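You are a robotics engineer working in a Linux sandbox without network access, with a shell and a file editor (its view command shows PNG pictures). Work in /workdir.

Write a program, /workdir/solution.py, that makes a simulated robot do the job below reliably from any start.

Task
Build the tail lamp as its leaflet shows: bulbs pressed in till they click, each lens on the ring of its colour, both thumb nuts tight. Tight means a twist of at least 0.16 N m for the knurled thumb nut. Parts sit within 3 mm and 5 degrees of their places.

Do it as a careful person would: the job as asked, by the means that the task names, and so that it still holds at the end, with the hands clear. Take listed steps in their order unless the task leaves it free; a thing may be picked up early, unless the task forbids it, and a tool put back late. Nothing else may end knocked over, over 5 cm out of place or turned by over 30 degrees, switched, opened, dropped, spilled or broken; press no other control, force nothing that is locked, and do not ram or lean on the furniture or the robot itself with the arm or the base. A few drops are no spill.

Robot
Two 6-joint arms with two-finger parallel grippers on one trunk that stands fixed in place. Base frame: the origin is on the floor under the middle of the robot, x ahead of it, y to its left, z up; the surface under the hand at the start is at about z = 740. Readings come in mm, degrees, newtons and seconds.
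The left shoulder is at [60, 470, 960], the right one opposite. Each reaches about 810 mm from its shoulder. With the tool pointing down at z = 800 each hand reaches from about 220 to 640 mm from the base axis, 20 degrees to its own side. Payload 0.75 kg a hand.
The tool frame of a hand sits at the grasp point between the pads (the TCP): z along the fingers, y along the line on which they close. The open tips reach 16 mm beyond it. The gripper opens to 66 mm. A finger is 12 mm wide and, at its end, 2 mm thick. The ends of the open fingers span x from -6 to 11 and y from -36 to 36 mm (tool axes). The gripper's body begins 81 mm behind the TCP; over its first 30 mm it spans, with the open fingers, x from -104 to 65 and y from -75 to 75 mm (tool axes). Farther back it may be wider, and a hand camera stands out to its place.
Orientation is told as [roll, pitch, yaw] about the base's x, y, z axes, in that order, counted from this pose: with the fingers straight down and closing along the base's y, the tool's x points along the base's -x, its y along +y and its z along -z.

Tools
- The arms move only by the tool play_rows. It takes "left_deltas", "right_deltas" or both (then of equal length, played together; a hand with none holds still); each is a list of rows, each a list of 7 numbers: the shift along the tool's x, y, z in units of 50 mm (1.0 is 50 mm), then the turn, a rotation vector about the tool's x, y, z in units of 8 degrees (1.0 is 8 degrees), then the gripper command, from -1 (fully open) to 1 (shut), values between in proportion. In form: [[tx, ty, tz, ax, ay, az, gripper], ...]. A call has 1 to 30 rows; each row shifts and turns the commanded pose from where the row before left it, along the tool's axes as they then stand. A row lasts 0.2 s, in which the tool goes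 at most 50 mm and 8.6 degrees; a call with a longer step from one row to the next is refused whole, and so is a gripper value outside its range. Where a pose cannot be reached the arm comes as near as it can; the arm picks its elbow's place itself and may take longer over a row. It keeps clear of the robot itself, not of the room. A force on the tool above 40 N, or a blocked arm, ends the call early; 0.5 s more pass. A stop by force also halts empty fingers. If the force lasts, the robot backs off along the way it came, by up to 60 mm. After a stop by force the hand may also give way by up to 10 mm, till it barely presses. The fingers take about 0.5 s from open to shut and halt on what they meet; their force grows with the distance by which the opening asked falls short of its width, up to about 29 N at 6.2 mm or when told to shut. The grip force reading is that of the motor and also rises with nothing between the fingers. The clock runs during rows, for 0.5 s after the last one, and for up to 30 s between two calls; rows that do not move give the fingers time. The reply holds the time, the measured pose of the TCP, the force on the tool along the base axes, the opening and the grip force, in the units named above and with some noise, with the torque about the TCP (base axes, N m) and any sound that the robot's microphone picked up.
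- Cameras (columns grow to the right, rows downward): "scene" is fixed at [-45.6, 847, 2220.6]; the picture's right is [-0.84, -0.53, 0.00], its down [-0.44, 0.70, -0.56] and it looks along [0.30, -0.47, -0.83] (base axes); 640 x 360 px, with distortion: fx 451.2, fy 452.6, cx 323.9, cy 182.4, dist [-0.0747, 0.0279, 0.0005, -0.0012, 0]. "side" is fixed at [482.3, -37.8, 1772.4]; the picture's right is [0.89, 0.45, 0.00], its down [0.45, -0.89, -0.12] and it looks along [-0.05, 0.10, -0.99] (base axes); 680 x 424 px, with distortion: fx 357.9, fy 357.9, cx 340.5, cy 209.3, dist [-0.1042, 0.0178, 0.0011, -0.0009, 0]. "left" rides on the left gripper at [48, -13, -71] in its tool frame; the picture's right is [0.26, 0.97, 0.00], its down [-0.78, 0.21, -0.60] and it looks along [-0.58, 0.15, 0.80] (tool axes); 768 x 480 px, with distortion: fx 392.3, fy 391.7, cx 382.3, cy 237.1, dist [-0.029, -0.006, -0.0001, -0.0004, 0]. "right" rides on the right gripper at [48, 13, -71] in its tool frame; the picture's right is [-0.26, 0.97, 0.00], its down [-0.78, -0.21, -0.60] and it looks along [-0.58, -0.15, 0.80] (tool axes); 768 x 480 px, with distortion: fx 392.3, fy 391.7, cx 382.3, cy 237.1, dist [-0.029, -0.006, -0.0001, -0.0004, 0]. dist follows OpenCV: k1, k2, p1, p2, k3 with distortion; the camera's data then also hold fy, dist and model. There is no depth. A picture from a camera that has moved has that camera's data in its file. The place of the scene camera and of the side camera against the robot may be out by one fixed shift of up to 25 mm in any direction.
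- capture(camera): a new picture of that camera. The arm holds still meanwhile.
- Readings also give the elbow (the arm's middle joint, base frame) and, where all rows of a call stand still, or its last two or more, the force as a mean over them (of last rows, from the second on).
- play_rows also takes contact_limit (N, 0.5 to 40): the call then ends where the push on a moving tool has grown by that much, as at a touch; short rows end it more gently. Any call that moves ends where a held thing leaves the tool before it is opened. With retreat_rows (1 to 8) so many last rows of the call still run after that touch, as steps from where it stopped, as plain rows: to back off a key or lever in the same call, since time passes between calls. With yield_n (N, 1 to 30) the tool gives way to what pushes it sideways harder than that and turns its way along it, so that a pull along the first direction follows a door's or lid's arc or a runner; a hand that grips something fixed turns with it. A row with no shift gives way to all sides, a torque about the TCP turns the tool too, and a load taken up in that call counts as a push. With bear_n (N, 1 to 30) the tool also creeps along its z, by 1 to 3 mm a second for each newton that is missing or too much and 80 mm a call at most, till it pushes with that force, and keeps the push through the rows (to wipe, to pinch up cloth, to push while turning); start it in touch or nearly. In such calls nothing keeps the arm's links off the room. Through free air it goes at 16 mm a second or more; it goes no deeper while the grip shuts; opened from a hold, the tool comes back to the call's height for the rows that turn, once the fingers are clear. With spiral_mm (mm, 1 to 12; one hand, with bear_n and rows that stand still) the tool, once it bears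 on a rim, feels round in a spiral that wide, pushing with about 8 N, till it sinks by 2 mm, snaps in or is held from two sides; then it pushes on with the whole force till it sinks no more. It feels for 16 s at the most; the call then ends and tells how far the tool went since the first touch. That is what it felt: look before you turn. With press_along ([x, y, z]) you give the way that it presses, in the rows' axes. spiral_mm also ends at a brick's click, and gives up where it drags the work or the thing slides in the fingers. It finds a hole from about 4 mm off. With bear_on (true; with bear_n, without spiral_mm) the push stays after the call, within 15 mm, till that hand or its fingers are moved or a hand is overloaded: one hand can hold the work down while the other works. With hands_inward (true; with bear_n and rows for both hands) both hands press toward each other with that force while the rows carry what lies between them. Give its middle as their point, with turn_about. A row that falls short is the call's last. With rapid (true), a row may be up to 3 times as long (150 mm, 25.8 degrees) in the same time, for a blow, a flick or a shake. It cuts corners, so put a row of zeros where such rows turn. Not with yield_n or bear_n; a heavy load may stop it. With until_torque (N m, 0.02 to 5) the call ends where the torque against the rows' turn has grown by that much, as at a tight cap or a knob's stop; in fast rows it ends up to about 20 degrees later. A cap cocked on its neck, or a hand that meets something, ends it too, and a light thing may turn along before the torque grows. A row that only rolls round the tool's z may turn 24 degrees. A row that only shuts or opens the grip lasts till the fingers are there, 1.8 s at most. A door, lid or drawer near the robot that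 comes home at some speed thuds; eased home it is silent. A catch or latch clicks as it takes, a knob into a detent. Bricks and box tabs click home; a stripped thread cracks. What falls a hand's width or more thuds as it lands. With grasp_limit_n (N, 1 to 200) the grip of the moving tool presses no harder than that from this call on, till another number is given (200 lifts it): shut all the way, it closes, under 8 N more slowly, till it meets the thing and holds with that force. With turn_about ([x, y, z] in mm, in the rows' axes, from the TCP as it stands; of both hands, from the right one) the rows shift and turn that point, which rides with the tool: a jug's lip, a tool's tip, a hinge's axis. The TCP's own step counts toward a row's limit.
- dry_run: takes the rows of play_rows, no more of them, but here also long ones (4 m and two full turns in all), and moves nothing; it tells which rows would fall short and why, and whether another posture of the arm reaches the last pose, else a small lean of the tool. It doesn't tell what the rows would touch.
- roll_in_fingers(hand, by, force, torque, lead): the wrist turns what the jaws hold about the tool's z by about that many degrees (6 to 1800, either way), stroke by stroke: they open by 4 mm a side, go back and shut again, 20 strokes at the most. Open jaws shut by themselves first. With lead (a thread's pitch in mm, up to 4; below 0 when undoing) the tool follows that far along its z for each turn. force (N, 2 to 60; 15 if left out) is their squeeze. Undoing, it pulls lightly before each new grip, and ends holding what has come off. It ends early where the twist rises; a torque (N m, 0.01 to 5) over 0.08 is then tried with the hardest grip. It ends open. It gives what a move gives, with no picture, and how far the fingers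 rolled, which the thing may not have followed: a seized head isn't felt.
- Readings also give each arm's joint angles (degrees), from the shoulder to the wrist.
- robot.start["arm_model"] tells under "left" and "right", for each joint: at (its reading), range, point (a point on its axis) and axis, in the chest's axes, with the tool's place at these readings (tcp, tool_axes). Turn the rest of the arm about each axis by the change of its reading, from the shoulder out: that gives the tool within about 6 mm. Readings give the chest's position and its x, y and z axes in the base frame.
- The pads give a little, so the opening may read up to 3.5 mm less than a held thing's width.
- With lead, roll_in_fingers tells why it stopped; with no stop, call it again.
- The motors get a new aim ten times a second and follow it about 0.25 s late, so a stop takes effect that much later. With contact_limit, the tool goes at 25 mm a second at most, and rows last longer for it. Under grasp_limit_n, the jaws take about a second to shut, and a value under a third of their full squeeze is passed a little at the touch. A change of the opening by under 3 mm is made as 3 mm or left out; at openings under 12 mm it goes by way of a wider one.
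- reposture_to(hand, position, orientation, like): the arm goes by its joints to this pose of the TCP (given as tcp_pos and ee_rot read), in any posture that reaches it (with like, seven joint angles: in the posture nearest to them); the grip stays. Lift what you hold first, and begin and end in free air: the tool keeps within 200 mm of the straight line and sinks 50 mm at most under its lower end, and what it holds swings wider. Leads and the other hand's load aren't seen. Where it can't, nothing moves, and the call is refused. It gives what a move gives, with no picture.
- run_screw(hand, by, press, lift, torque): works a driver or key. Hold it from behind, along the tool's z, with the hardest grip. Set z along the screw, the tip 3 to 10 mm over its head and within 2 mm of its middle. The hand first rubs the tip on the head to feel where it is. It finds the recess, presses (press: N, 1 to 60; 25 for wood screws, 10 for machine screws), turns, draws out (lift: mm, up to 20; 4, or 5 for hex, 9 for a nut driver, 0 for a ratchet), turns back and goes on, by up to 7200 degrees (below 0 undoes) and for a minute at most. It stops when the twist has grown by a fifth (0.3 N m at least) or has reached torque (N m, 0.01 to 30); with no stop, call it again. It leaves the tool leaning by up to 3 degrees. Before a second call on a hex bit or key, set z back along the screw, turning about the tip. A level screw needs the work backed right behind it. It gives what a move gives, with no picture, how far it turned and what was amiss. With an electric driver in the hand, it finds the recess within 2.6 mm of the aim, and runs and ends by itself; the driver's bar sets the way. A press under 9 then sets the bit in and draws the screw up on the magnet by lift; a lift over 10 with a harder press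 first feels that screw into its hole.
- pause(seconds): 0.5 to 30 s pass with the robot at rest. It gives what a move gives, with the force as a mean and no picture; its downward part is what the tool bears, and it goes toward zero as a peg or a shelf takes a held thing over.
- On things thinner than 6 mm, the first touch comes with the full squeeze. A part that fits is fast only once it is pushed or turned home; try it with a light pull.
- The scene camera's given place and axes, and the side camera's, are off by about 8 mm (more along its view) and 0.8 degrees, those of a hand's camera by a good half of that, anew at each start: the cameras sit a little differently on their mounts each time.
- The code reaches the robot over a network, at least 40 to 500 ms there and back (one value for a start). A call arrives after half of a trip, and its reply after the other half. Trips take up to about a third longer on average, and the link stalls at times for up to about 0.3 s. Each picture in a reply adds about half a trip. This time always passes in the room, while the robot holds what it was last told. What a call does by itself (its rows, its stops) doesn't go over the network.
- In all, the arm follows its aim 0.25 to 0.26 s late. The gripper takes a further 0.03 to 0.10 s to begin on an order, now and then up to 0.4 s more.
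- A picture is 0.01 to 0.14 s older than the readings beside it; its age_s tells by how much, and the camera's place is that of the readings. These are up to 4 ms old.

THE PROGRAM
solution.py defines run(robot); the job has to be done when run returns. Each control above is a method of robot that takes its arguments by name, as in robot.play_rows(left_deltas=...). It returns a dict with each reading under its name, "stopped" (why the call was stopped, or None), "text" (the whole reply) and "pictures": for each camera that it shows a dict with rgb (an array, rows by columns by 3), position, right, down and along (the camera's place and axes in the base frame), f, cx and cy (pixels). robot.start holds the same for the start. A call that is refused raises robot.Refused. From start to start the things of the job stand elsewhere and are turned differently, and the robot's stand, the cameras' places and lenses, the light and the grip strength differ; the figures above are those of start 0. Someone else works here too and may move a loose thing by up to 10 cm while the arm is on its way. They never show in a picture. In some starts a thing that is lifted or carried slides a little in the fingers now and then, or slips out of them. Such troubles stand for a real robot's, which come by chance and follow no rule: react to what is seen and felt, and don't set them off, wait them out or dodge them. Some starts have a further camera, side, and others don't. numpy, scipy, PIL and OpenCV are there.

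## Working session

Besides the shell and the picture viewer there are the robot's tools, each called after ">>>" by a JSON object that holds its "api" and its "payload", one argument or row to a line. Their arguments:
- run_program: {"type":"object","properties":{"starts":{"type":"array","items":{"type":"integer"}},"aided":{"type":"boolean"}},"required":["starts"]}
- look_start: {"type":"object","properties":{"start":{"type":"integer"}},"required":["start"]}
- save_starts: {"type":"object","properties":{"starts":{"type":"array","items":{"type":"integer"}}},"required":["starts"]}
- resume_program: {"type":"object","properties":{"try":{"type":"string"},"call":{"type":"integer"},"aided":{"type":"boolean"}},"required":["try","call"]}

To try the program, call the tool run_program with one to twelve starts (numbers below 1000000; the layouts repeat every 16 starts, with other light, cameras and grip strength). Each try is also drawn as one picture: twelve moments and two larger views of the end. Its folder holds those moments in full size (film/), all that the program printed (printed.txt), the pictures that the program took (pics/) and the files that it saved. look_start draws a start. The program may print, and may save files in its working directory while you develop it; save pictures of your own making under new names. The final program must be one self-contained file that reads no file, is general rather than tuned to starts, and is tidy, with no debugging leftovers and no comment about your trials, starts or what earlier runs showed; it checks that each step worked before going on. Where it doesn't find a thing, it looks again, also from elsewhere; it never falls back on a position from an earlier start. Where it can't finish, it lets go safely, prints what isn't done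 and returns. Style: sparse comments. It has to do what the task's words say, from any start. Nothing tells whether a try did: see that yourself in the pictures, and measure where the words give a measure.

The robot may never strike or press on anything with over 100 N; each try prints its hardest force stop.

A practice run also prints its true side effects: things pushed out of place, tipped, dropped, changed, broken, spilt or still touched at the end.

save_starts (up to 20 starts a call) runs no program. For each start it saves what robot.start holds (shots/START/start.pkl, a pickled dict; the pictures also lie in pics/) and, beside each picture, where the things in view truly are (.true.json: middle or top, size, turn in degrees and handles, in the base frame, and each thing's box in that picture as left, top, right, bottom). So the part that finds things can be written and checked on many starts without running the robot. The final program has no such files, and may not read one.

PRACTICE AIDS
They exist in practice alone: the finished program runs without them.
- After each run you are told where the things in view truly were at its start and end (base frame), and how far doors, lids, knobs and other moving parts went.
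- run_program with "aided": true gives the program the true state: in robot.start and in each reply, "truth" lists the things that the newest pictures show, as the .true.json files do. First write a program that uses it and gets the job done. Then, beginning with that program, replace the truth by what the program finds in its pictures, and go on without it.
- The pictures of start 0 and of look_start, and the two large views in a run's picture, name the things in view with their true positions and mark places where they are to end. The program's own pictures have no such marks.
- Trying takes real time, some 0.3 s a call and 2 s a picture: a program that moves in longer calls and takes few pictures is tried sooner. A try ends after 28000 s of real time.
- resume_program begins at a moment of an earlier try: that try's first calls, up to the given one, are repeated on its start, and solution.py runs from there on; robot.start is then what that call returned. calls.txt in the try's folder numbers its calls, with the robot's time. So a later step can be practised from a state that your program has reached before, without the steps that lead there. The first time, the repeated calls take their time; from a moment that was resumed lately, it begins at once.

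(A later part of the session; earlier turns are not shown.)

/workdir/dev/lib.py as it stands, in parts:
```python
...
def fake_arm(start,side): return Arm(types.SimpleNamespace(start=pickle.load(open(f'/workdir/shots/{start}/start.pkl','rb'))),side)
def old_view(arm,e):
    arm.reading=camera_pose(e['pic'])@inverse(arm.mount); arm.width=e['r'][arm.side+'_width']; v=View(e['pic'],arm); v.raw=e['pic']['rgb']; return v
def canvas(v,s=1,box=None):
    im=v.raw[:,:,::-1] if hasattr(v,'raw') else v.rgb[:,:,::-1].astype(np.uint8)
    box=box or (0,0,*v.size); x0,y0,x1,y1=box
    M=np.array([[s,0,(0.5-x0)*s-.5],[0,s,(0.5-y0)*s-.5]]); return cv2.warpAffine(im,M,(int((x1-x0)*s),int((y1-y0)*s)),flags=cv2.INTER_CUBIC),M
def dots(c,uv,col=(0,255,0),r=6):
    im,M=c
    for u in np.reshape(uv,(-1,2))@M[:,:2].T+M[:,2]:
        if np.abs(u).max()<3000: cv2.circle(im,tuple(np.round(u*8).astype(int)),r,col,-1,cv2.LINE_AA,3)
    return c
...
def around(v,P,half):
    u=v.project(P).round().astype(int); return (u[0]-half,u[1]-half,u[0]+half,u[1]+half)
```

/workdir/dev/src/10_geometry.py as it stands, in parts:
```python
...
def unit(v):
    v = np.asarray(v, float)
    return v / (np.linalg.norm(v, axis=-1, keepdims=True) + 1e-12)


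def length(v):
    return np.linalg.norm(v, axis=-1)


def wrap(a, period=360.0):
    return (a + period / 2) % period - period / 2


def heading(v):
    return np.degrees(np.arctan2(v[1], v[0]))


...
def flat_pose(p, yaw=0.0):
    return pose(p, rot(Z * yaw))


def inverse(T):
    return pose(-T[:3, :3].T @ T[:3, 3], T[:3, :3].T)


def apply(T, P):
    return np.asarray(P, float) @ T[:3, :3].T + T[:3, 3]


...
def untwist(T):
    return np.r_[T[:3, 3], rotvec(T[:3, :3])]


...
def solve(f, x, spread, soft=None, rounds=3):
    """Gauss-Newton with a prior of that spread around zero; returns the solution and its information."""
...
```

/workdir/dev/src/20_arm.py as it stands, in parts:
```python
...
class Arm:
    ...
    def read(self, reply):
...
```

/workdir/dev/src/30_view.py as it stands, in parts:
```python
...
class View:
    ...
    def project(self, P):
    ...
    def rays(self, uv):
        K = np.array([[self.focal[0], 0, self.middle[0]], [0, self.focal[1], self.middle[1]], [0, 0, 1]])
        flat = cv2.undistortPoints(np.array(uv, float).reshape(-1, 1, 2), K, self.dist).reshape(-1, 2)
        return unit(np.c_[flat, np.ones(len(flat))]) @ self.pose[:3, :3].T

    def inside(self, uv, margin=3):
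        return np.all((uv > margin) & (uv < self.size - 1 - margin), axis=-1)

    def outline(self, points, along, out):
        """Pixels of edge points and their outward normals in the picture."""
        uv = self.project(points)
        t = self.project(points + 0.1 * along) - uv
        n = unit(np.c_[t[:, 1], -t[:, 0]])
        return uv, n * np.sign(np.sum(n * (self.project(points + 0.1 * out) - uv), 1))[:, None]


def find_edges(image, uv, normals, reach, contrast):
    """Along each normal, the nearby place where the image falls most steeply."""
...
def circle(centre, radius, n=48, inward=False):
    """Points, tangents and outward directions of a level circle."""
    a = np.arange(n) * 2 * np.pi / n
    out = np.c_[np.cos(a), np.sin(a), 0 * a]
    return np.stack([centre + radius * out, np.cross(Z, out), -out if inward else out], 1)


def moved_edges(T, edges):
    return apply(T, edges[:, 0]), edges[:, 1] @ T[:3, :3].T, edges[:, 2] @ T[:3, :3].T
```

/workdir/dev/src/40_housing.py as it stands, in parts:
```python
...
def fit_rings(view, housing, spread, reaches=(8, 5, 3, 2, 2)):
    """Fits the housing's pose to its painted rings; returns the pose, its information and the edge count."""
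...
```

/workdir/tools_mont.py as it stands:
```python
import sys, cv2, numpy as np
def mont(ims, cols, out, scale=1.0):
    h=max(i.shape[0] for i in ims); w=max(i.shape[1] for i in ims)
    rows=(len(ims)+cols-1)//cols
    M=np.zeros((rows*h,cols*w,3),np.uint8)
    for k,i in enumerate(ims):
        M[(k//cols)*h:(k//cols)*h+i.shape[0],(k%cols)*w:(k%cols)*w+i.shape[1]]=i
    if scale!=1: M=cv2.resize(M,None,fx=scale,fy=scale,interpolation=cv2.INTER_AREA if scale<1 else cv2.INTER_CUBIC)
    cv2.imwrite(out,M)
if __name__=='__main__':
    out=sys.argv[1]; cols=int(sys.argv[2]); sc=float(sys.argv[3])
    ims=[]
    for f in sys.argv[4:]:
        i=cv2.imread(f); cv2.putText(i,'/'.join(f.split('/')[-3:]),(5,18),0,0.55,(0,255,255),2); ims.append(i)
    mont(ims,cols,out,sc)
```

View /workdir/tmp/a.png

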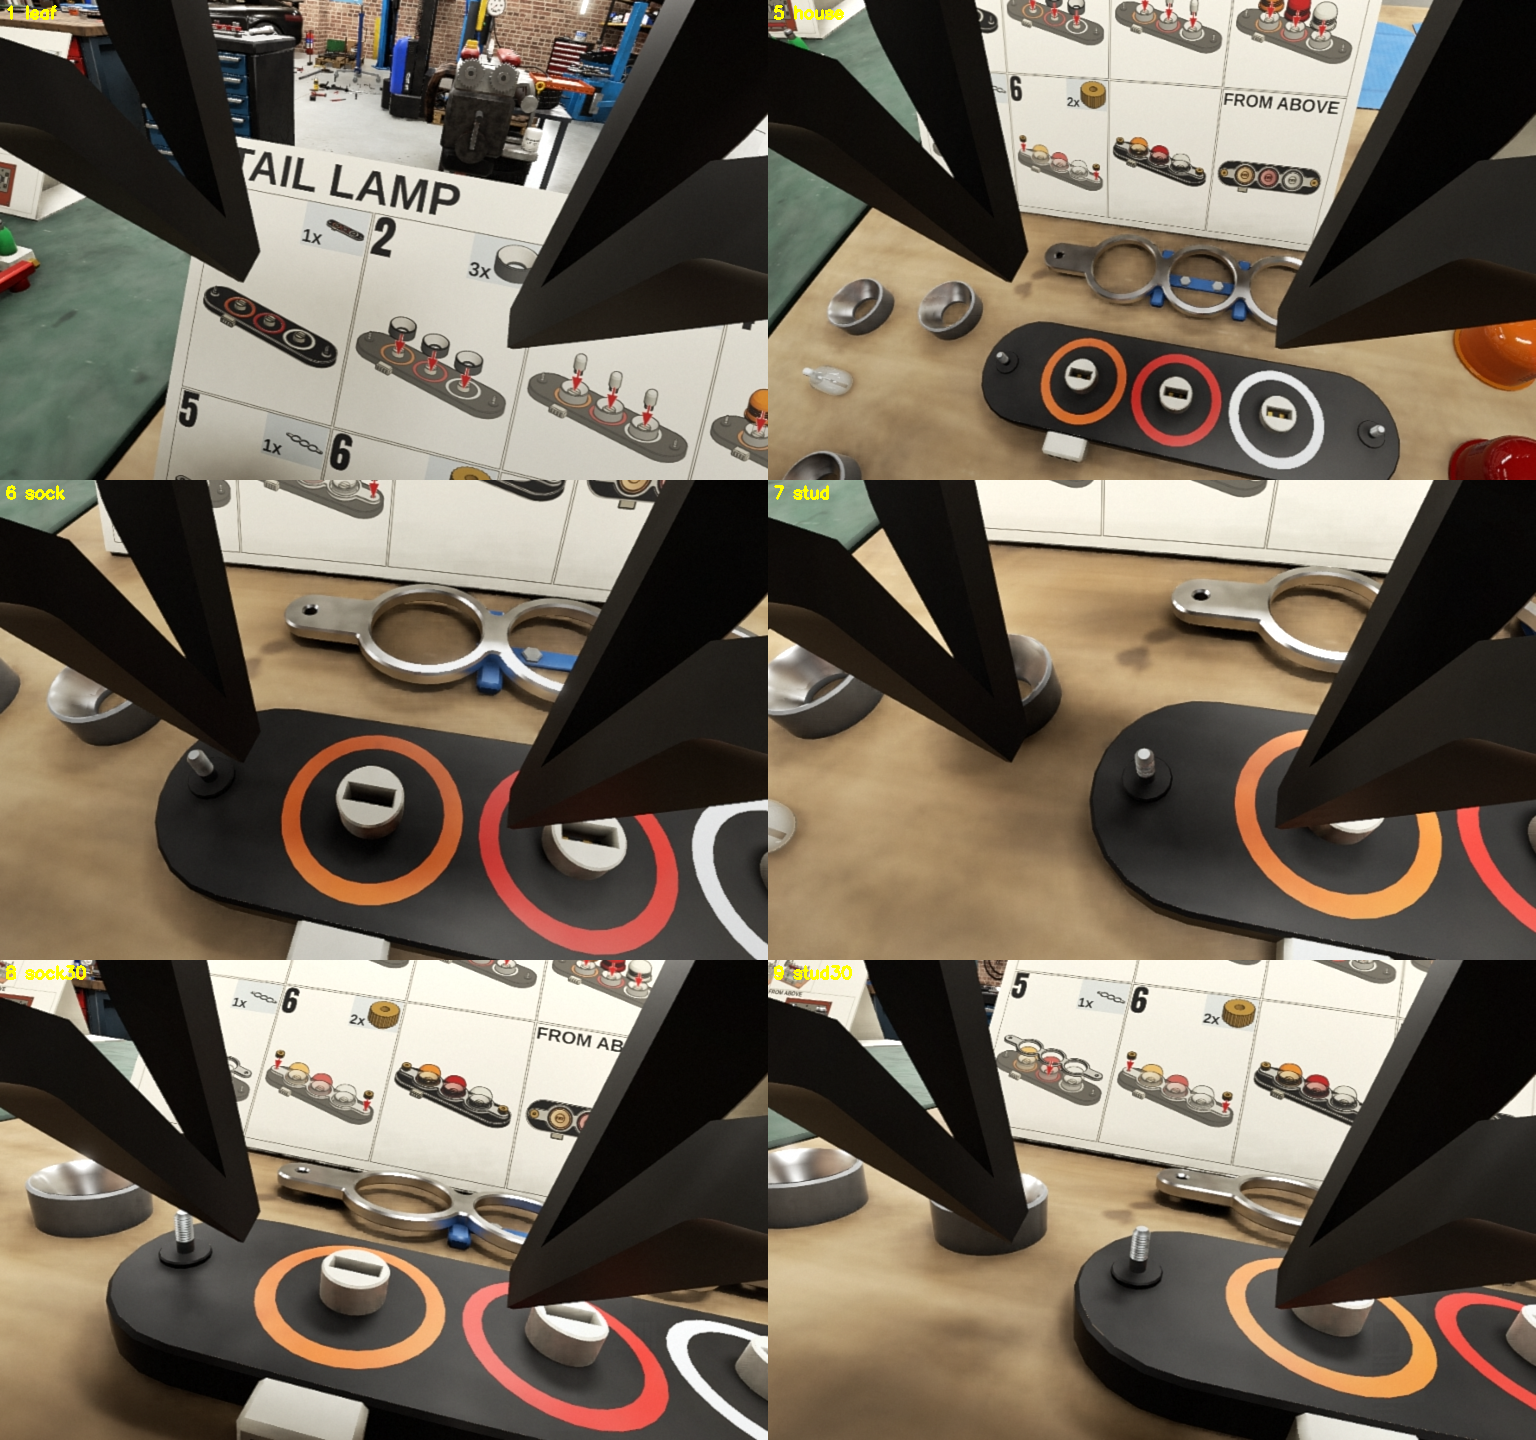

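View /workdir/tmp/b.png

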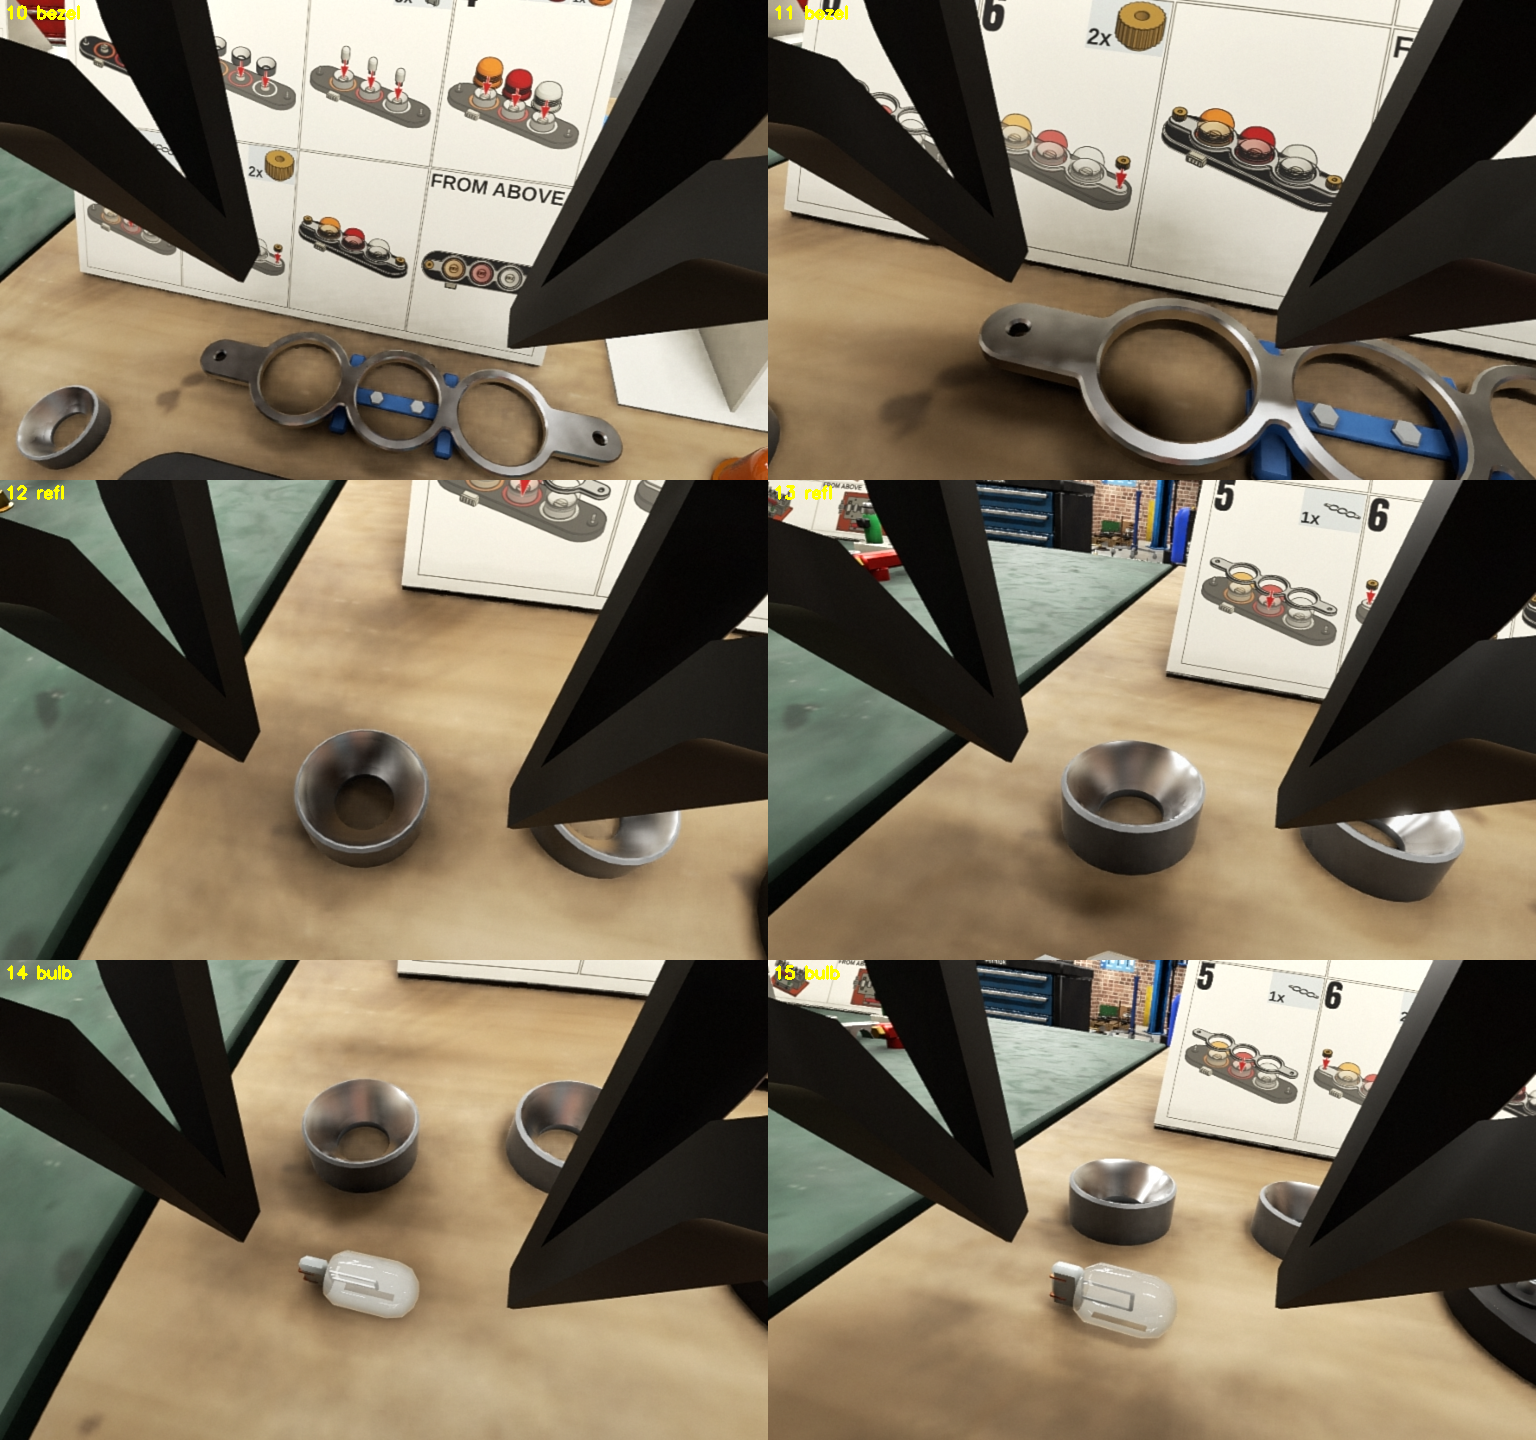

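View /workdir/tmp/c.png

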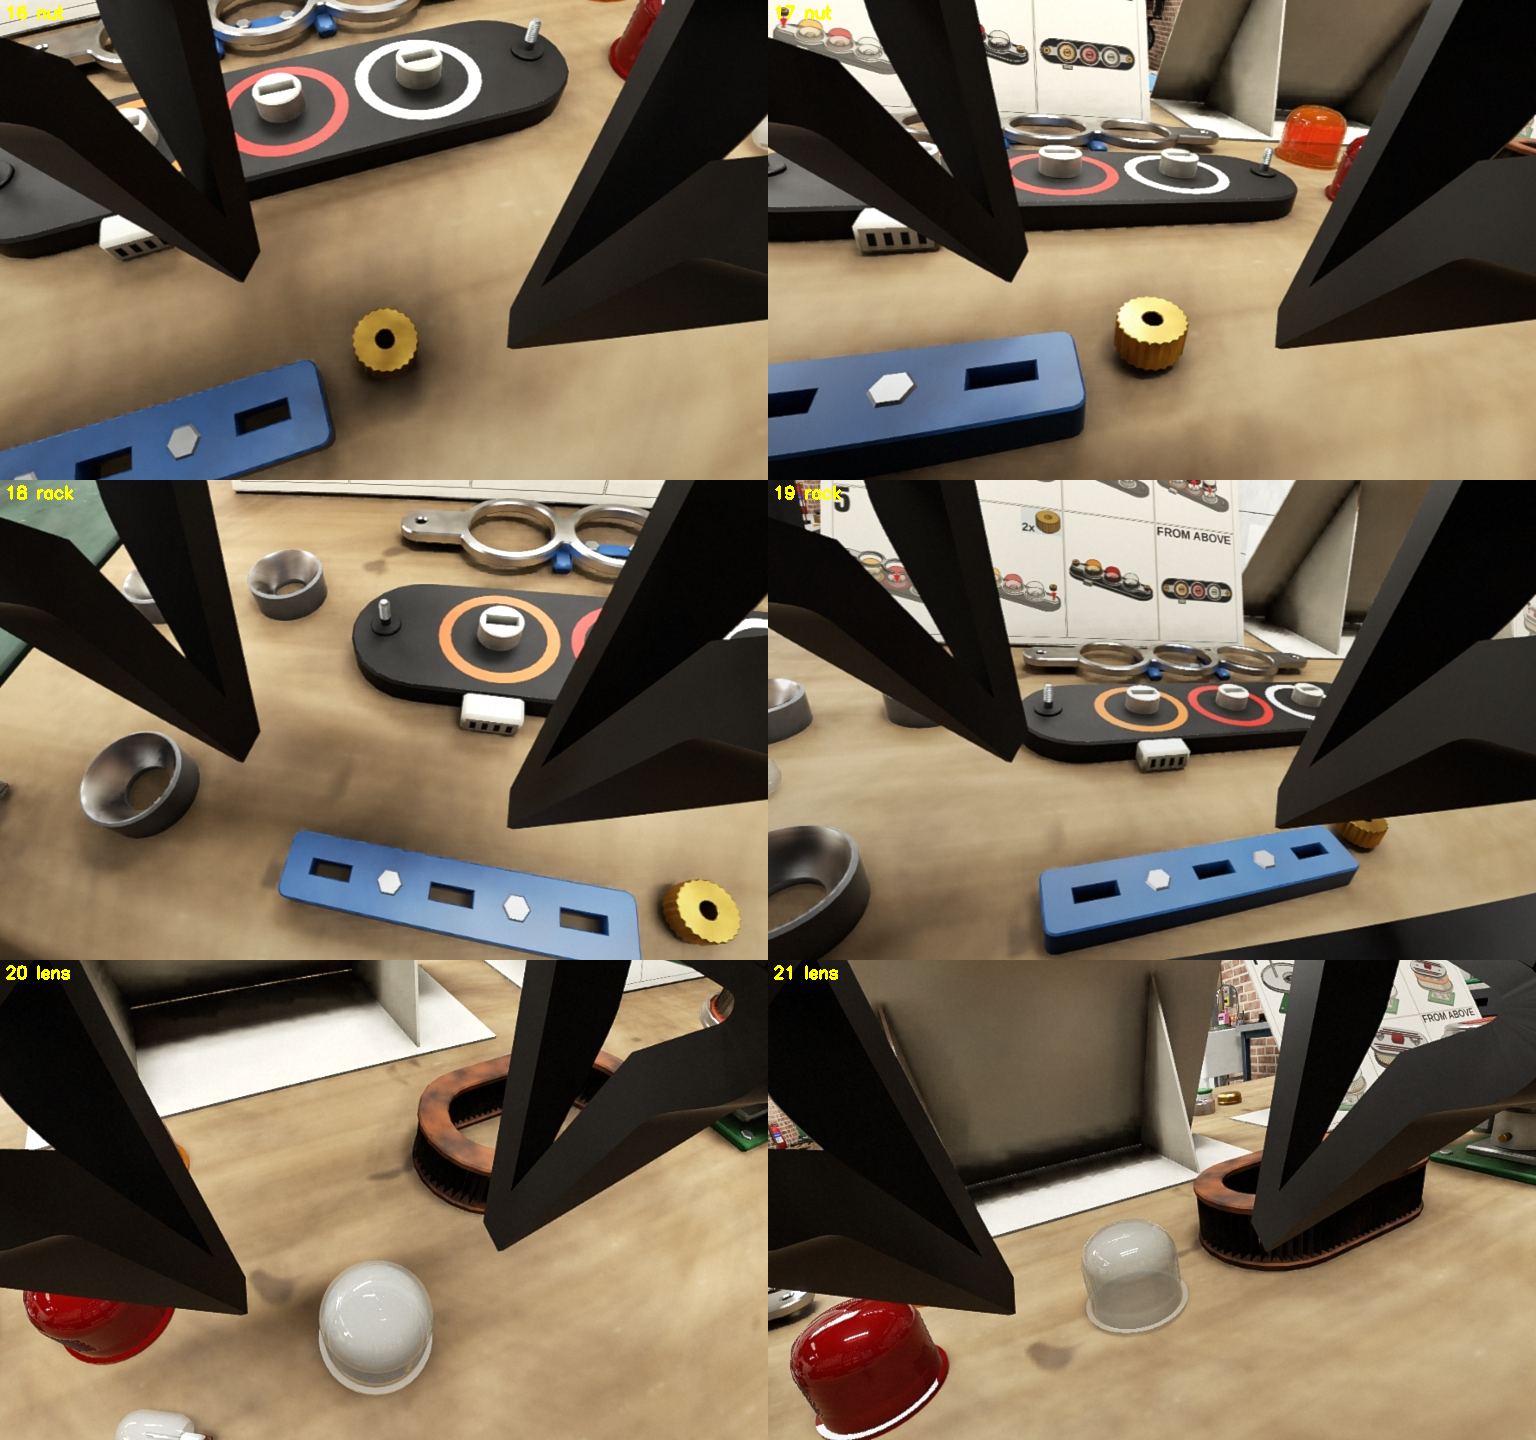

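```bash
cd /workdir && cat dev/cal7.py; cat > dev/g1.py <<'E'
exec(open('/workdir/dev/lib.py').read())
B=pickle.load(open('tmp/bias.pkl','rb'))
log=pickle.load(open('runs/003_start13/log.pkl','rb'))
L=fake_arm(13,'left'); R=fake_arm(13,'right')
L.bias,H=B[13,'left']; R.bias,H2=B[13,'right']
print(H[:3,3],H2[:3,3],heading(H[:3,0]))
V=[old_view(L if i<20 else R,e) for i,e in enumerate(log)]
def fit(views,model,x,spread,reaches=(6,4,2,2),contrast=8):
    x0=np.array(x,float); d=np.zeros(len(x0))
    for reach in reaches:
        S=[]
        for v in views:
            E=model(x0+d,v); uv,n=v.outline(E[:,0],E[:,1],E[:,2]); f,ok=find_edges(v.rgb,uv,n,reach,contrast); ok&=v.inside(uv); S.append((v,ok,f[ok],n[ok]))
        mis=lambda d:np.concatenate([np.sum((v.project(model(x0+d,v)[ok,0])-f)*n,1) for v,ok,f,n in S])
        d,Hs=solve(mis,d,np.array(spread,float),max(reach/4,0.5))
    r=mis(d); print('x',x0+d,'inl',(abs(r)<0.8).sum(),len(r),'sd',0.4/np.sqrt(np.diag(Hs)))
    return x0+d
def show(views,model,x,P,half,out,s=3,cols=None):
    mont([dots(canvas(v,s,around(v,P,half)),v.project(model(x,v)[:,0]),r=7)[0] for v in views],cols or len(views),out)
def hit(v,uv,z):
    r=v.rays(uv)[0]; return v.eye+r*(z-v.eye[2])/r[2]
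def up(u,w): return (767-u,479-w)
def tri(*obs):
    A=np.zeros((3,3)); b=np.zeros(3)
    for v,uv in obs:
        r=v.rays(uv)[0]; M=np.eye(3)-np.outer(r,r); A+=M; b+=M@v.eye
    return np.linalg.solve(A,b)
E
cat > dev/g2.py <<'E'
exec(open('/workdir/dev/g1.py').read())
p=tri((V[12],up(362,312)),(V[13],up(1132-768,785-480)),(V[14],up(361,1123-960)),(V[15],up(1123-768,1182-960))); print('refl',p)
m=lambda x,v:circle(x[:3],x[3],60)
x=fit(V[12:16],m,[*p,25],[5,5,5,2]); show(V[12:16],m,x,x[:3],80,'tmp/a.png',2.4)
p=tri((V[16],up(385,340)),(V[17],up(1152-768,318)),(V[18],up(708,910-480))); print('nut',p)
x=fit(V[16:19],m,[*p,11],[5,5,5,2]); show(V[16:19],m,x,x[:3],50,'tmp/b.png',3.8)
for i in (5,6,7,8,9,16,17,18,19):
    F,inf,n=fit_rings(V[i],H,np.array([5,5,5,1,1,1.])); print(i,untwist(inverse(H)@F),n)
mont([cv2.imread('tmp/a.png'),cv2.imread('tmp/b.png')],1,'tmp/a.png')
E
python dev/g2.py
```

```text
exec(open('/workdir/dev/lib.py').read())
out={}
for run,st in(('004_start9',9),('004_start13',13)):
    D=pickle.load(open(f'runs/{run}/log.pkl','rb')); h=D['h']; H=twist([h['centre'][0],h['centre'][1],740,0,0,h['yaw']+90])@twist([5,0,0,0,0,0])
    for k,side in(('L','left'),('R','right')):
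        a=fake_arm(st,side); S=[]
        for e in D[k]:
            if e['tag']!='cal': continue
            v=old_view(a,e); T=search_rings(v,H,(45,45),(-6,-3,0,3,6)); T,I,n=fit_rings(v,T,[30,30,30,8,8,8])
            if n>200: S.append(sighting(v,T,I))
        t=time.time(); r=calibrate(a,H,S); r=calibrate(a,H,S); print(run,side,len(S),a.bias,time.time()-t); print(r)
        full=a.bias.copy(); out[st,side]=(full,H)
        tests=[pose(p,hand_axes(y,l)) for p,y,l in(([400,0,770],0,0),([480,0,770],45*a.mirror,25),([300,-350*a.mirror,760],60,0),([550,-300*a.mirror,760],0,20),([250,0,760],-70*a.mirror,0))]
        for n in(4,8,12):
            a.bias=np.zeros(18); calibrate(a,H,S[:n]); calibrate(a,H,S[:n]); print(n,[float(length((a.corrected(T)-a.corrected(T,full))[:3,3]).round(1)) for T in tests],(a.bias-full)[6:9])
pickle.dump(out,open('tmp/bias.pkl','wb'))
[396.97 103.52 740.  ] [396.97 103.52 740.  ] 6.000000000000001
refl [386.71 404.38 757.86]
x [389.3  405.46 757.04  24.69] inl 132 168 sd [0.03 0.03 0.03 0.02]
nut [271.42  78.48 752.68]
x [271.75  78.42 752.51  10.95] inl 123 132 sd [0.02 0.02 0.03 0.02]
5 [0.12 0.11 0.07 0.02 0.08 0.  ] 325
6 [-0.04 -0.03  0.11 -0.02  0.04 -0.04] 219
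7 [ 0.18  0.2   0.28 -0.08 -0.24 -0.01] 100
8 [-0.28 -0.02  0.23 -0.03 -0.03 -0.06] 239
9 [-0.08 -0.    0.19 -0.05 -0.1  -0.08] 130
16 [-0.06  0.04  0.33  0.02 -0.13 -0.05] 205
17 [ 0.33 -0.04  0.08 -0.08 -0.16 -0.26] 183
18 [-0.08  0.27  0.28 -0.04 -0.13 -0.15] 143
19 [-0.06 -0.19  0.3  -0.06 -0.17 -0.17] 248
```

```bash
cd /workdir && cat > dev/g3.py <<'E'
exec(open('/workdir/dev/g1.py').read())
Hi=inverse(H)
def inH(E): return np.stack(moved_edges(H,E),1)
def line(a,b,out,n=10):
    a,b=np.array(a,float),np.array(b,float); s=((np.arange(n)+.5)/n)[:,None]; P=a+s*(b-a); return np.stack([P,0*P+unit(b-a),0*P+out],1)
p=apply(Hi,tri((V[6],up(370,795-480)),(V[8],up(355,1268-960)),(V[18],up(501,621-480)))); print('sock',p)
m=lambda x,v:inH(circle(x[:3],x[3],60))
vs=[V[5],V[6],V[8],V[18]]
x=fit(vs,m,[0,72,p[2],11.5],[2,2,5,2],(3,2,2,1.5)); show(vs,m,x,apply(H,x[:3]),50,'tmp/a.png',3.8)
z=x[2]
def slot(x,v): 
    a,b=x[2],x[3]; c=np.array([x[0],x[1],z])
    return inH(np.vstack([line(c+[a,-b,0],c+[a,b,0],X),line(c+[-a,-b,0],c+[-a,b,0],-X),line(c+[-a,b,0],c+[a,b,0],Y,5),line(c+[-a,-b,0],c+[a,-b,0],-Y,5)]))
x=fit(vs,slot,[0,72,3.5,8],[2,2,2,2],(3,2,2,1.5)); show(vs,slot,x,apply(H,[0,72,z]),50,'tmp/b.png',3.8)
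p=apply(Hi,tri((V[7],up(1143-768,754-480)),(V[9],up(1141-768,1231-960)),(V[18],up(384,603-480)))); print('stud top',p)
p=apply(Hi,tri((V[7],up(1147-768,779-480)),(V[9],up(1137-768,1270-960)),(V[18],up(385,622-480)))); print('boss',p)
vs=[V[7],V[9],V[8],V[18]]
x=fit(vs,m,[0,138,p[2],8],[2,2,2,2],(3,2,2,1.5),4); show(vs,m,x,apply(H,x[:3]+Z*8),50,'tmp/c.png',3.8)
mont([cv2.imread(f'tmp/{k}.png')[::-1,::-1] for k in 'abc'],1,'tmp/a.png')
E
python dev/g3.py
```

```text
[396.97 103.52 740.  ] [396.97 103.52 740.  ] 6.000000000000001
sock [ 0.43 72.26 24.64]
x [ 0.17 72.09 25.16 11.72] inl 191 191 sd [0.02 0.02 0.03 0.02]
x [ 0.54 72.15  3.33  8.55] inl 77 78 sd [0.04 0.04 0.04 0.04]
stud top [  0.81 136.45  30.6 ]
boss [ -0.72 136.03  16.85]
x [  0.45 136.75  16.     8.55] inl 116 130 sd [0.03 0.03 0.03 0.02]
```

View /workdir/tmp/a.png

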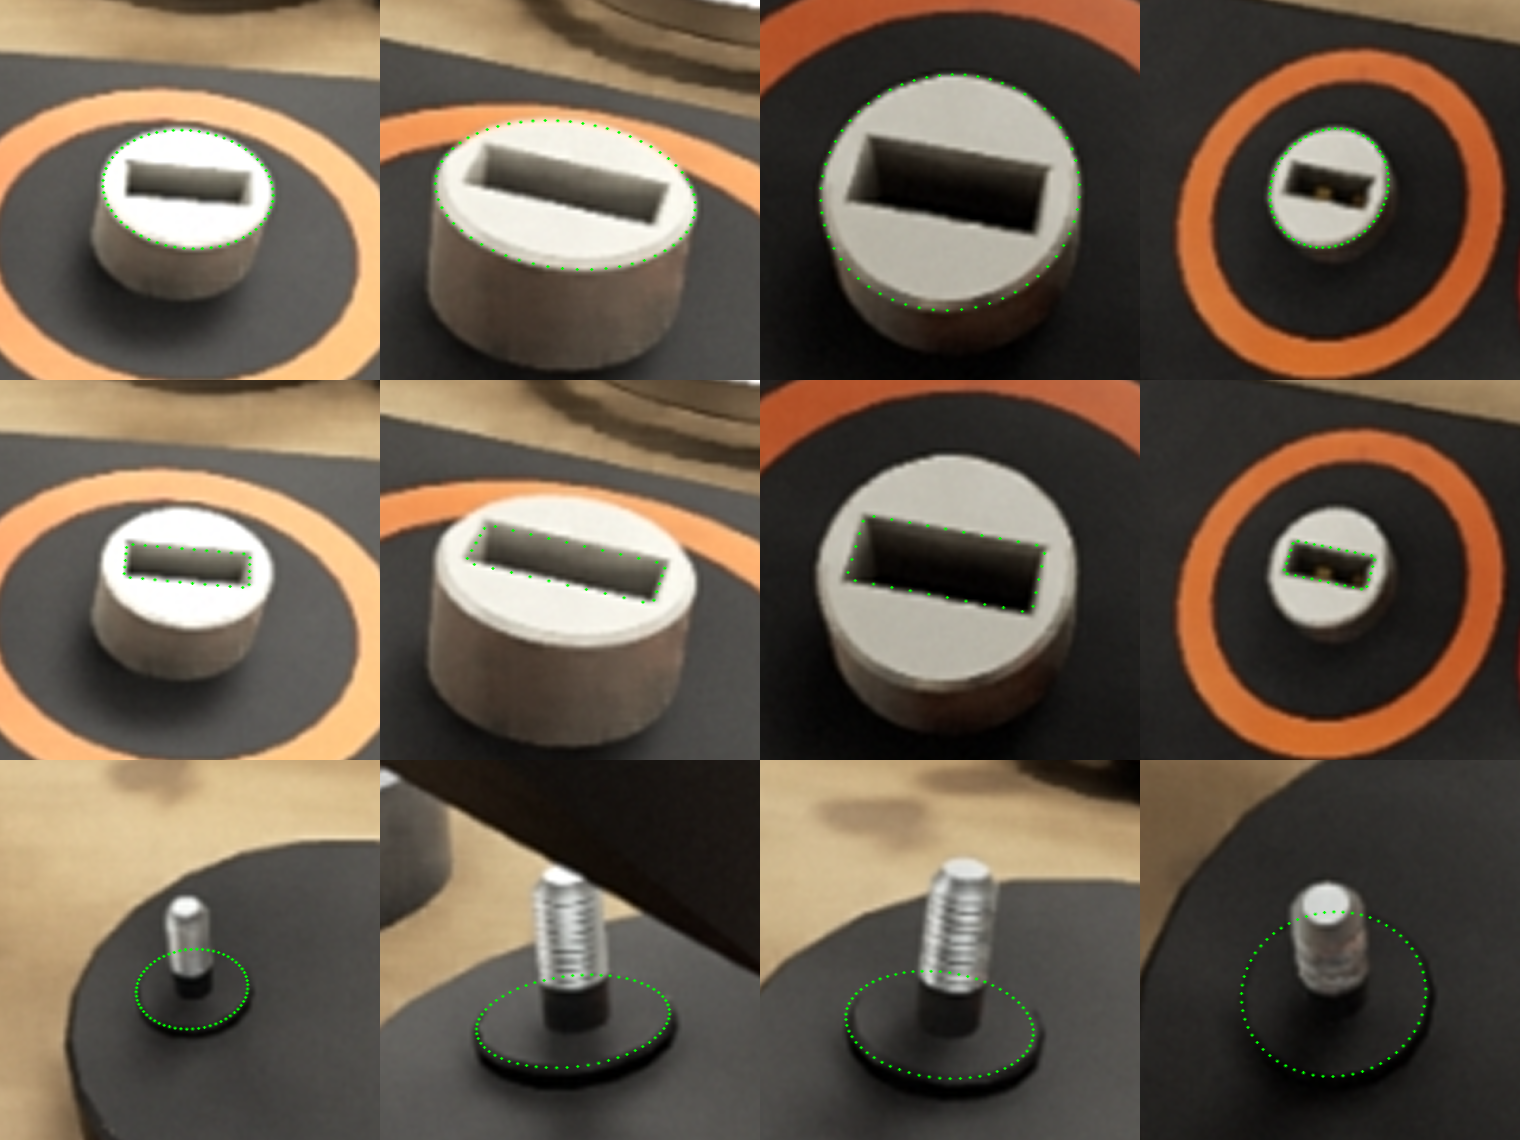

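```bash
cd /workdir && cat >> dev/g1.py <<'E'
def line(a,b,out,n=10):
    a,b=np.array(a,float),np.array(b,float); s=((np.arange(n)+.5)/n)[:,None]; P=a+s*(b-a); return np.stack([P,0*P+unit(b-a),0*P+out],1)
def rect(v,T,xs,ys,s):
    gx,gy=np.meshgrid(np.arange(*xs,1/s),np.arange(*ys,1/s),indexing='ij'); P=apply(T,np.stack([gx,gy,0*gx],-1))[::-1,::-1]
    im=cv2.remap(v.raw[:,:,::-1],*v.project(P).astype(np.float32).transpose(2,0,1),cv2.INTER_CUBIC)
    for x in range(int(np.ceil(xs[0]/10))*10,int(xs[1]),10):
        for y in range(int(np.ceil(ys[0]/10))*10,int(ys[1]),10):
            cv2.circle(im,(int((ys[1]-y)*s-1),int((xs[1]-x)*s-1)),2 if x==0 or y==0 else 1,(0,255,0),-1)
    return im
E
cat > dev/g4.py <<'E'
exec(open('/workdir/dev/g1.py').read())
T=flat_pose([505,110,754],5)
mont([rect(V[i],T,(-45,45),(-20,160),7) for i in (11,6)],1,'tmp/a.png')
print(apply(inverse(T),tri((V[10],up(221,354)),(V[11],up(1019-768,327)),(V[6],up(310,608-480)),(V[7],up(1201-768,594-480)))))
mont([canvas(V[i],5,b)[0][::-1,::-1] for i,b in ((14,(335,105,485,205)),(15,(345,85,495,185)))],2,'tmp/b.png')
mont([cv2.imread('tmp/a.png'),],1,'tmp/a.png')
E
python dev/g4.py
```

```text
[396.97 103.52 740.  ] [396.97 103.52 740.  ] 6.000000000000001
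[ -1.94 136.12   0.08]
```

View /workdir/tmp/a.png

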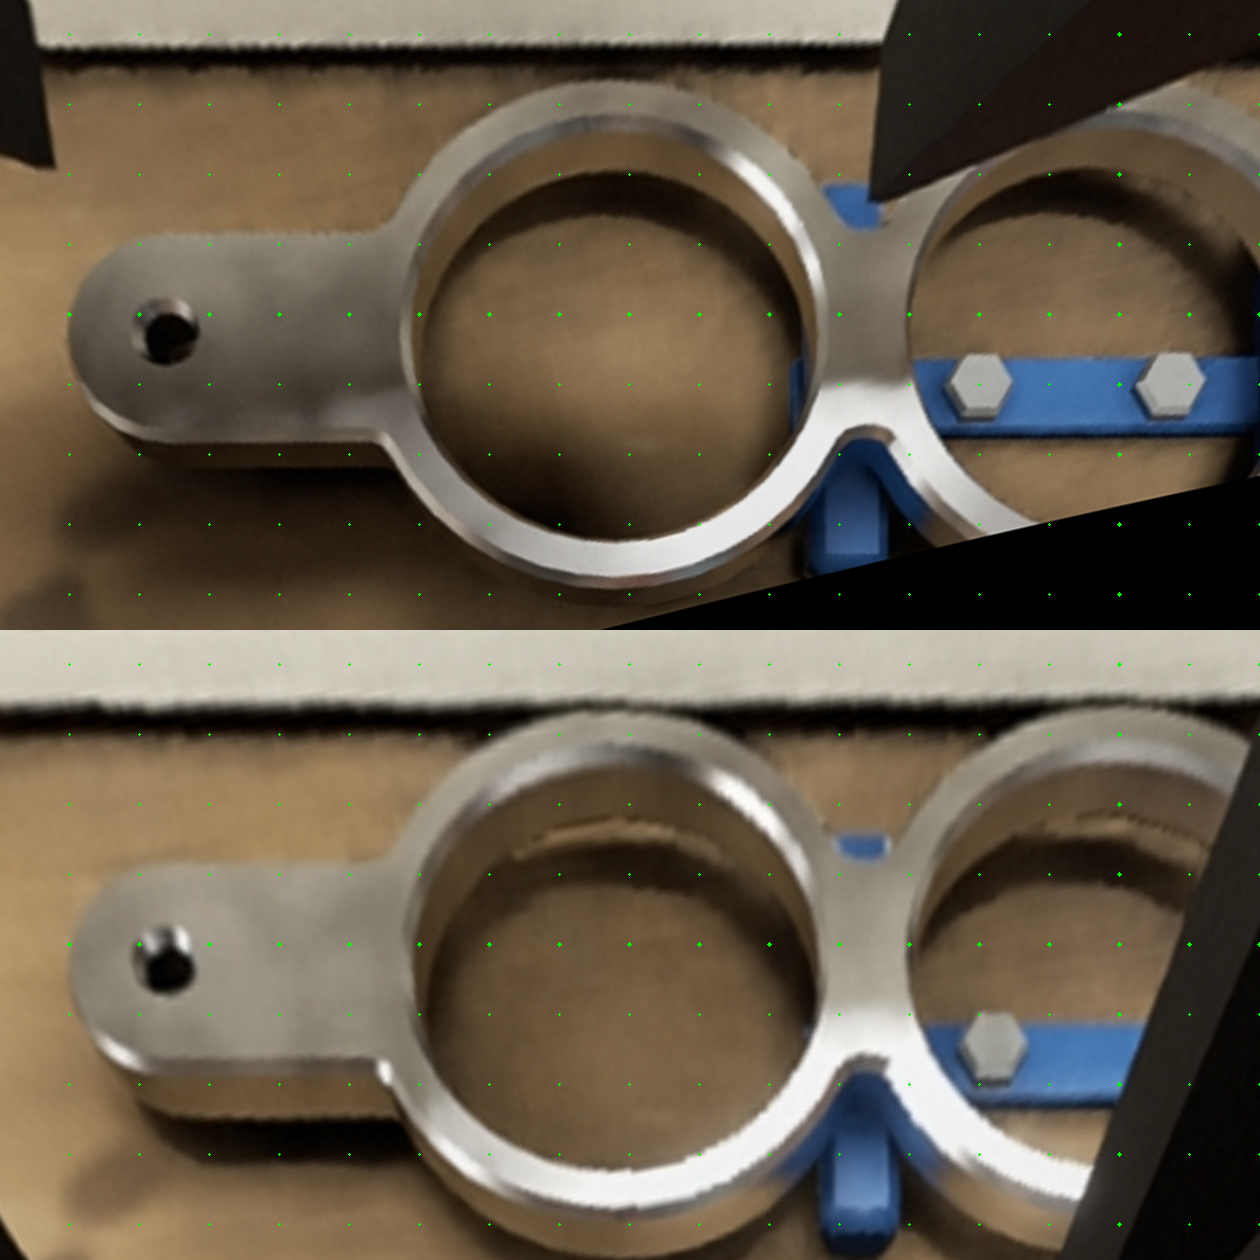

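View /workdir/tmp/b.png

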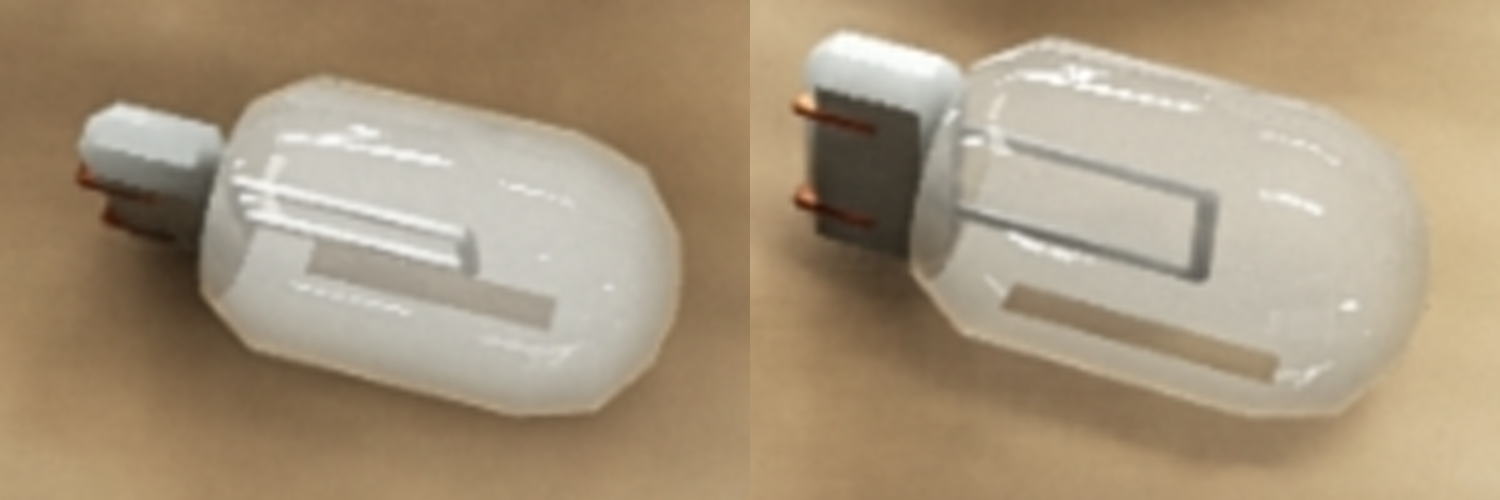

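```bash
cd /workdir && cat > dev/g5.py <<'E'
exec(open('/workdir/dev/lib.py').read())
import json
SL,SR=np.array([60,470]),np.array([60,-470])
ALL={}
for s in range(16):
    T={}
    for f in glob.glob(f'shots/{s}/pics/*.true.json'):
        for t in json.load(open(f))['things']: T[t['name'],tuple(t['centre'])]=t
    T=list(T.values()); ALL[s]=T
    h=[t for t in T if 'housing' in t['name']][0]; H=flat_pose([*h['centre'][:2],740],h['yaw']+90)@flat_pose([5,0,0])
    b=[t for t in T if 'bezel' in t['name']][0]; B=flat_pose([*b['centre'][:2],740],wrap(b['yaw']+90,180))
    d=lambda P:'%3d/%3d'%(length(P[:2]-SL),length(P[:2]-SR))
    print('%2d'%s,H[:2,3].round(),'%3d'%(h['yaw']+90),'|',' '.join(d(apply(H,[0,y,0])) for y in(136,72,0,-72,-136)),'| bz',B[:2,3],'%3d'%wrap(b['yaw']+90,180),' '.join(d(apply(B,[0,y,0])) for y in(120,0,-120)))
    print('      ',' '.join(k[0]+':'+','.join(('L' if t['centre'][1]>0 else 'R')+'%d'%min(length(t['centre'][:2]-SL),length(t['centre'][:2]-SR)) for t in T if k in t['name']) for k in('reflector','bulb','lens','nut')))
pickle.dump(ALL,open('tmp/all.pkl','wb'))
E
python dev/g5.py
```

```text
 0 [501.  61.]  -2 | 522/802 557/748 601/690 650/634 698/588 | bz [612.  57.]  -2 628/853 689/763 764/682
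       r:L411,L487,L567 b:L389,L474,L423 l:R542,R423,R434 n:R492,L565
 1 [482. -10.]   4 | 537/724 583/676 638/624 697/577 751/539 | bz [582.   4.]   3 621/786 699/705 788/636
       r:L396,L580,L431 b:L411,R525,R351 l:R561,R412,R427 n:R374,R485
 2 [412.   1.]  -4 | 491/705 534/649 586/587 642/528 695/479 | bz [530. -23.]  -5 608/742 681/648 765/564
       r:L355,L482,L376 b:L433,R458,L491 l:R361,R351,R275 n:R473,R209,R359
 3 [455.  28.] -10 | 519/758 551/699 592/635 639/573 685/520 | bz [571.   1.]  -6 629/789 693/694 771/610
       r:L397,L383,L581 b:L617,R530,R327 l:R277,R470,R376 n:R543,R405
 4 [487. -51.]   0 | 574/700 619/650 673/598 730/550 783/512 | bz [586.   1.]   0 631/791 704/706 789/632
       r:L424,L486,L557 b:R420,L554,L300 l:R506,R350,R370 n:L462,R512
 5 [424. 106.]   4 | 421/795 462/740 514/681 570/625 623/577 | bz [522. 131.]   6 500/849 573/758 659/676
       r:L468,L281,L345 b:L420,L483,L178 l:R480,R371,R451 n:L433,R546
 6 [496. 126.]   0 | 483/852 513/797 555/738 602/681 648/633 | bz [612. 114.]   4 592/889 656/803 735/727
       r:L300,L449,L394 b:L513,L355,L330 l:R538,R440,R535 n:L445,R439
 7 [420.  26.]   8 | 460/716 511/666 571/612 634/563 691/523 | bz [513. 150.]   6 484/860 554/767 640/683
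       r:L475,L207,L344 b:L397,R489,L405 l:R348,R412,R517 n:L323,R455
 8 [427. -55.]  -1 | 536/663 583/610 640/553 700/501 754/459 | bz [524. -63.]   0 621/702 706/617 801/545
       r:L334,L394,L448 b:L514,R334,R453 l:R473,R327,R407 n:R376,L429
 9 [404.  -6.]   1 | 481/690 529/636 587/577 647/522 703/477 | bz [521.  -3.]   1 578/745 660/656 752/578
       r:L347,L362,L500 b:L416,R341,L269 l:R446,R362,R307 n:R469,R485
10 [439.  15.]   1 | 493/726 537/673 592/615 649/561 703/517 | bz [544.  54.]   1 565/804 638/713 723/632
       r:L263,L395,L502 b:L513,L471,R453 l:R284,R446,R419 n:L411,R524
11 [416.  53.]  -6 | 464/755 501/697 547/633 599/570 649/517 | bz [522.  35.]  -5 568/783 634/684 715/593
       r:L426,L243,L499 b:L514,L378,L438 l:R502,R424,R396 n:L478,R471
12 [ 470. -107.]  -3 | 607/650 653/600 708/547 765/499 819/462 | bz [ 587. -114.]  -3 706/714 786/635 875/571
       r:L566,L443,L659 b:L516,L379,L504 l:R359,R386,R474 n:R262,R439
13 [397. 104.]   6 | 397/778 442/724 497/665 557/608 612/561 | bz [505. 110.]   5 496/823 572/731 661/647
       r:L244,L385,L337 b:L168,R421,L280 l:R562,R492,R360 n:R363,L446
14 [451.  65.]  -4 | 482/780 517/724 563/662 613/602 661/552 | bz [552.  31.]  -4 593/797 659/702 738/615
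       r:L562,L470,L324 b:L441,L341,R486 l:R502,R326,R389 n:R466,R469
15 [413. -24.]  -3 | 508/684 552/628 607/568 665/511 718/464 | bz [530. -40.]  -3 615/727 693/637 782/557
       r:L401,L432,L550 b:L477,L382,L289 l:R414,R289,R370 n:R467,R356
```

```bash
cd /workdir && cat > dev/g6.py <<'E'
exec(open('/workdir/dev/lib.py').read())
D=pickle.load(open('runs/004_start13/log.pkl','rb'))
ims=[]
for i in (0,2,4,5):
    e=D['L'][i]; im=(255*(e['pic']['rgb'][:,:,::-1]/255.)**0.5).astype(np.uint8).copy()
    cv2.putText(im,str(e['r']['left_width']),(5,18),0,0.55,(0,255,255),2); ims.append(im)
mont(ims,2,'tmp/a.png')
print(pickle.load(open('tmp/bias.pkl','rb'))[13,'left'][0])
E
python dev/g6.py
```

```text
[ 0.06  0.22 -0.01 -0.78  1.45  3.52 -2.51  0.98  0.89  0.61  0.09  0.05  2.86 -1.1  -2.11  0.25 -0.31 -0.24]
```

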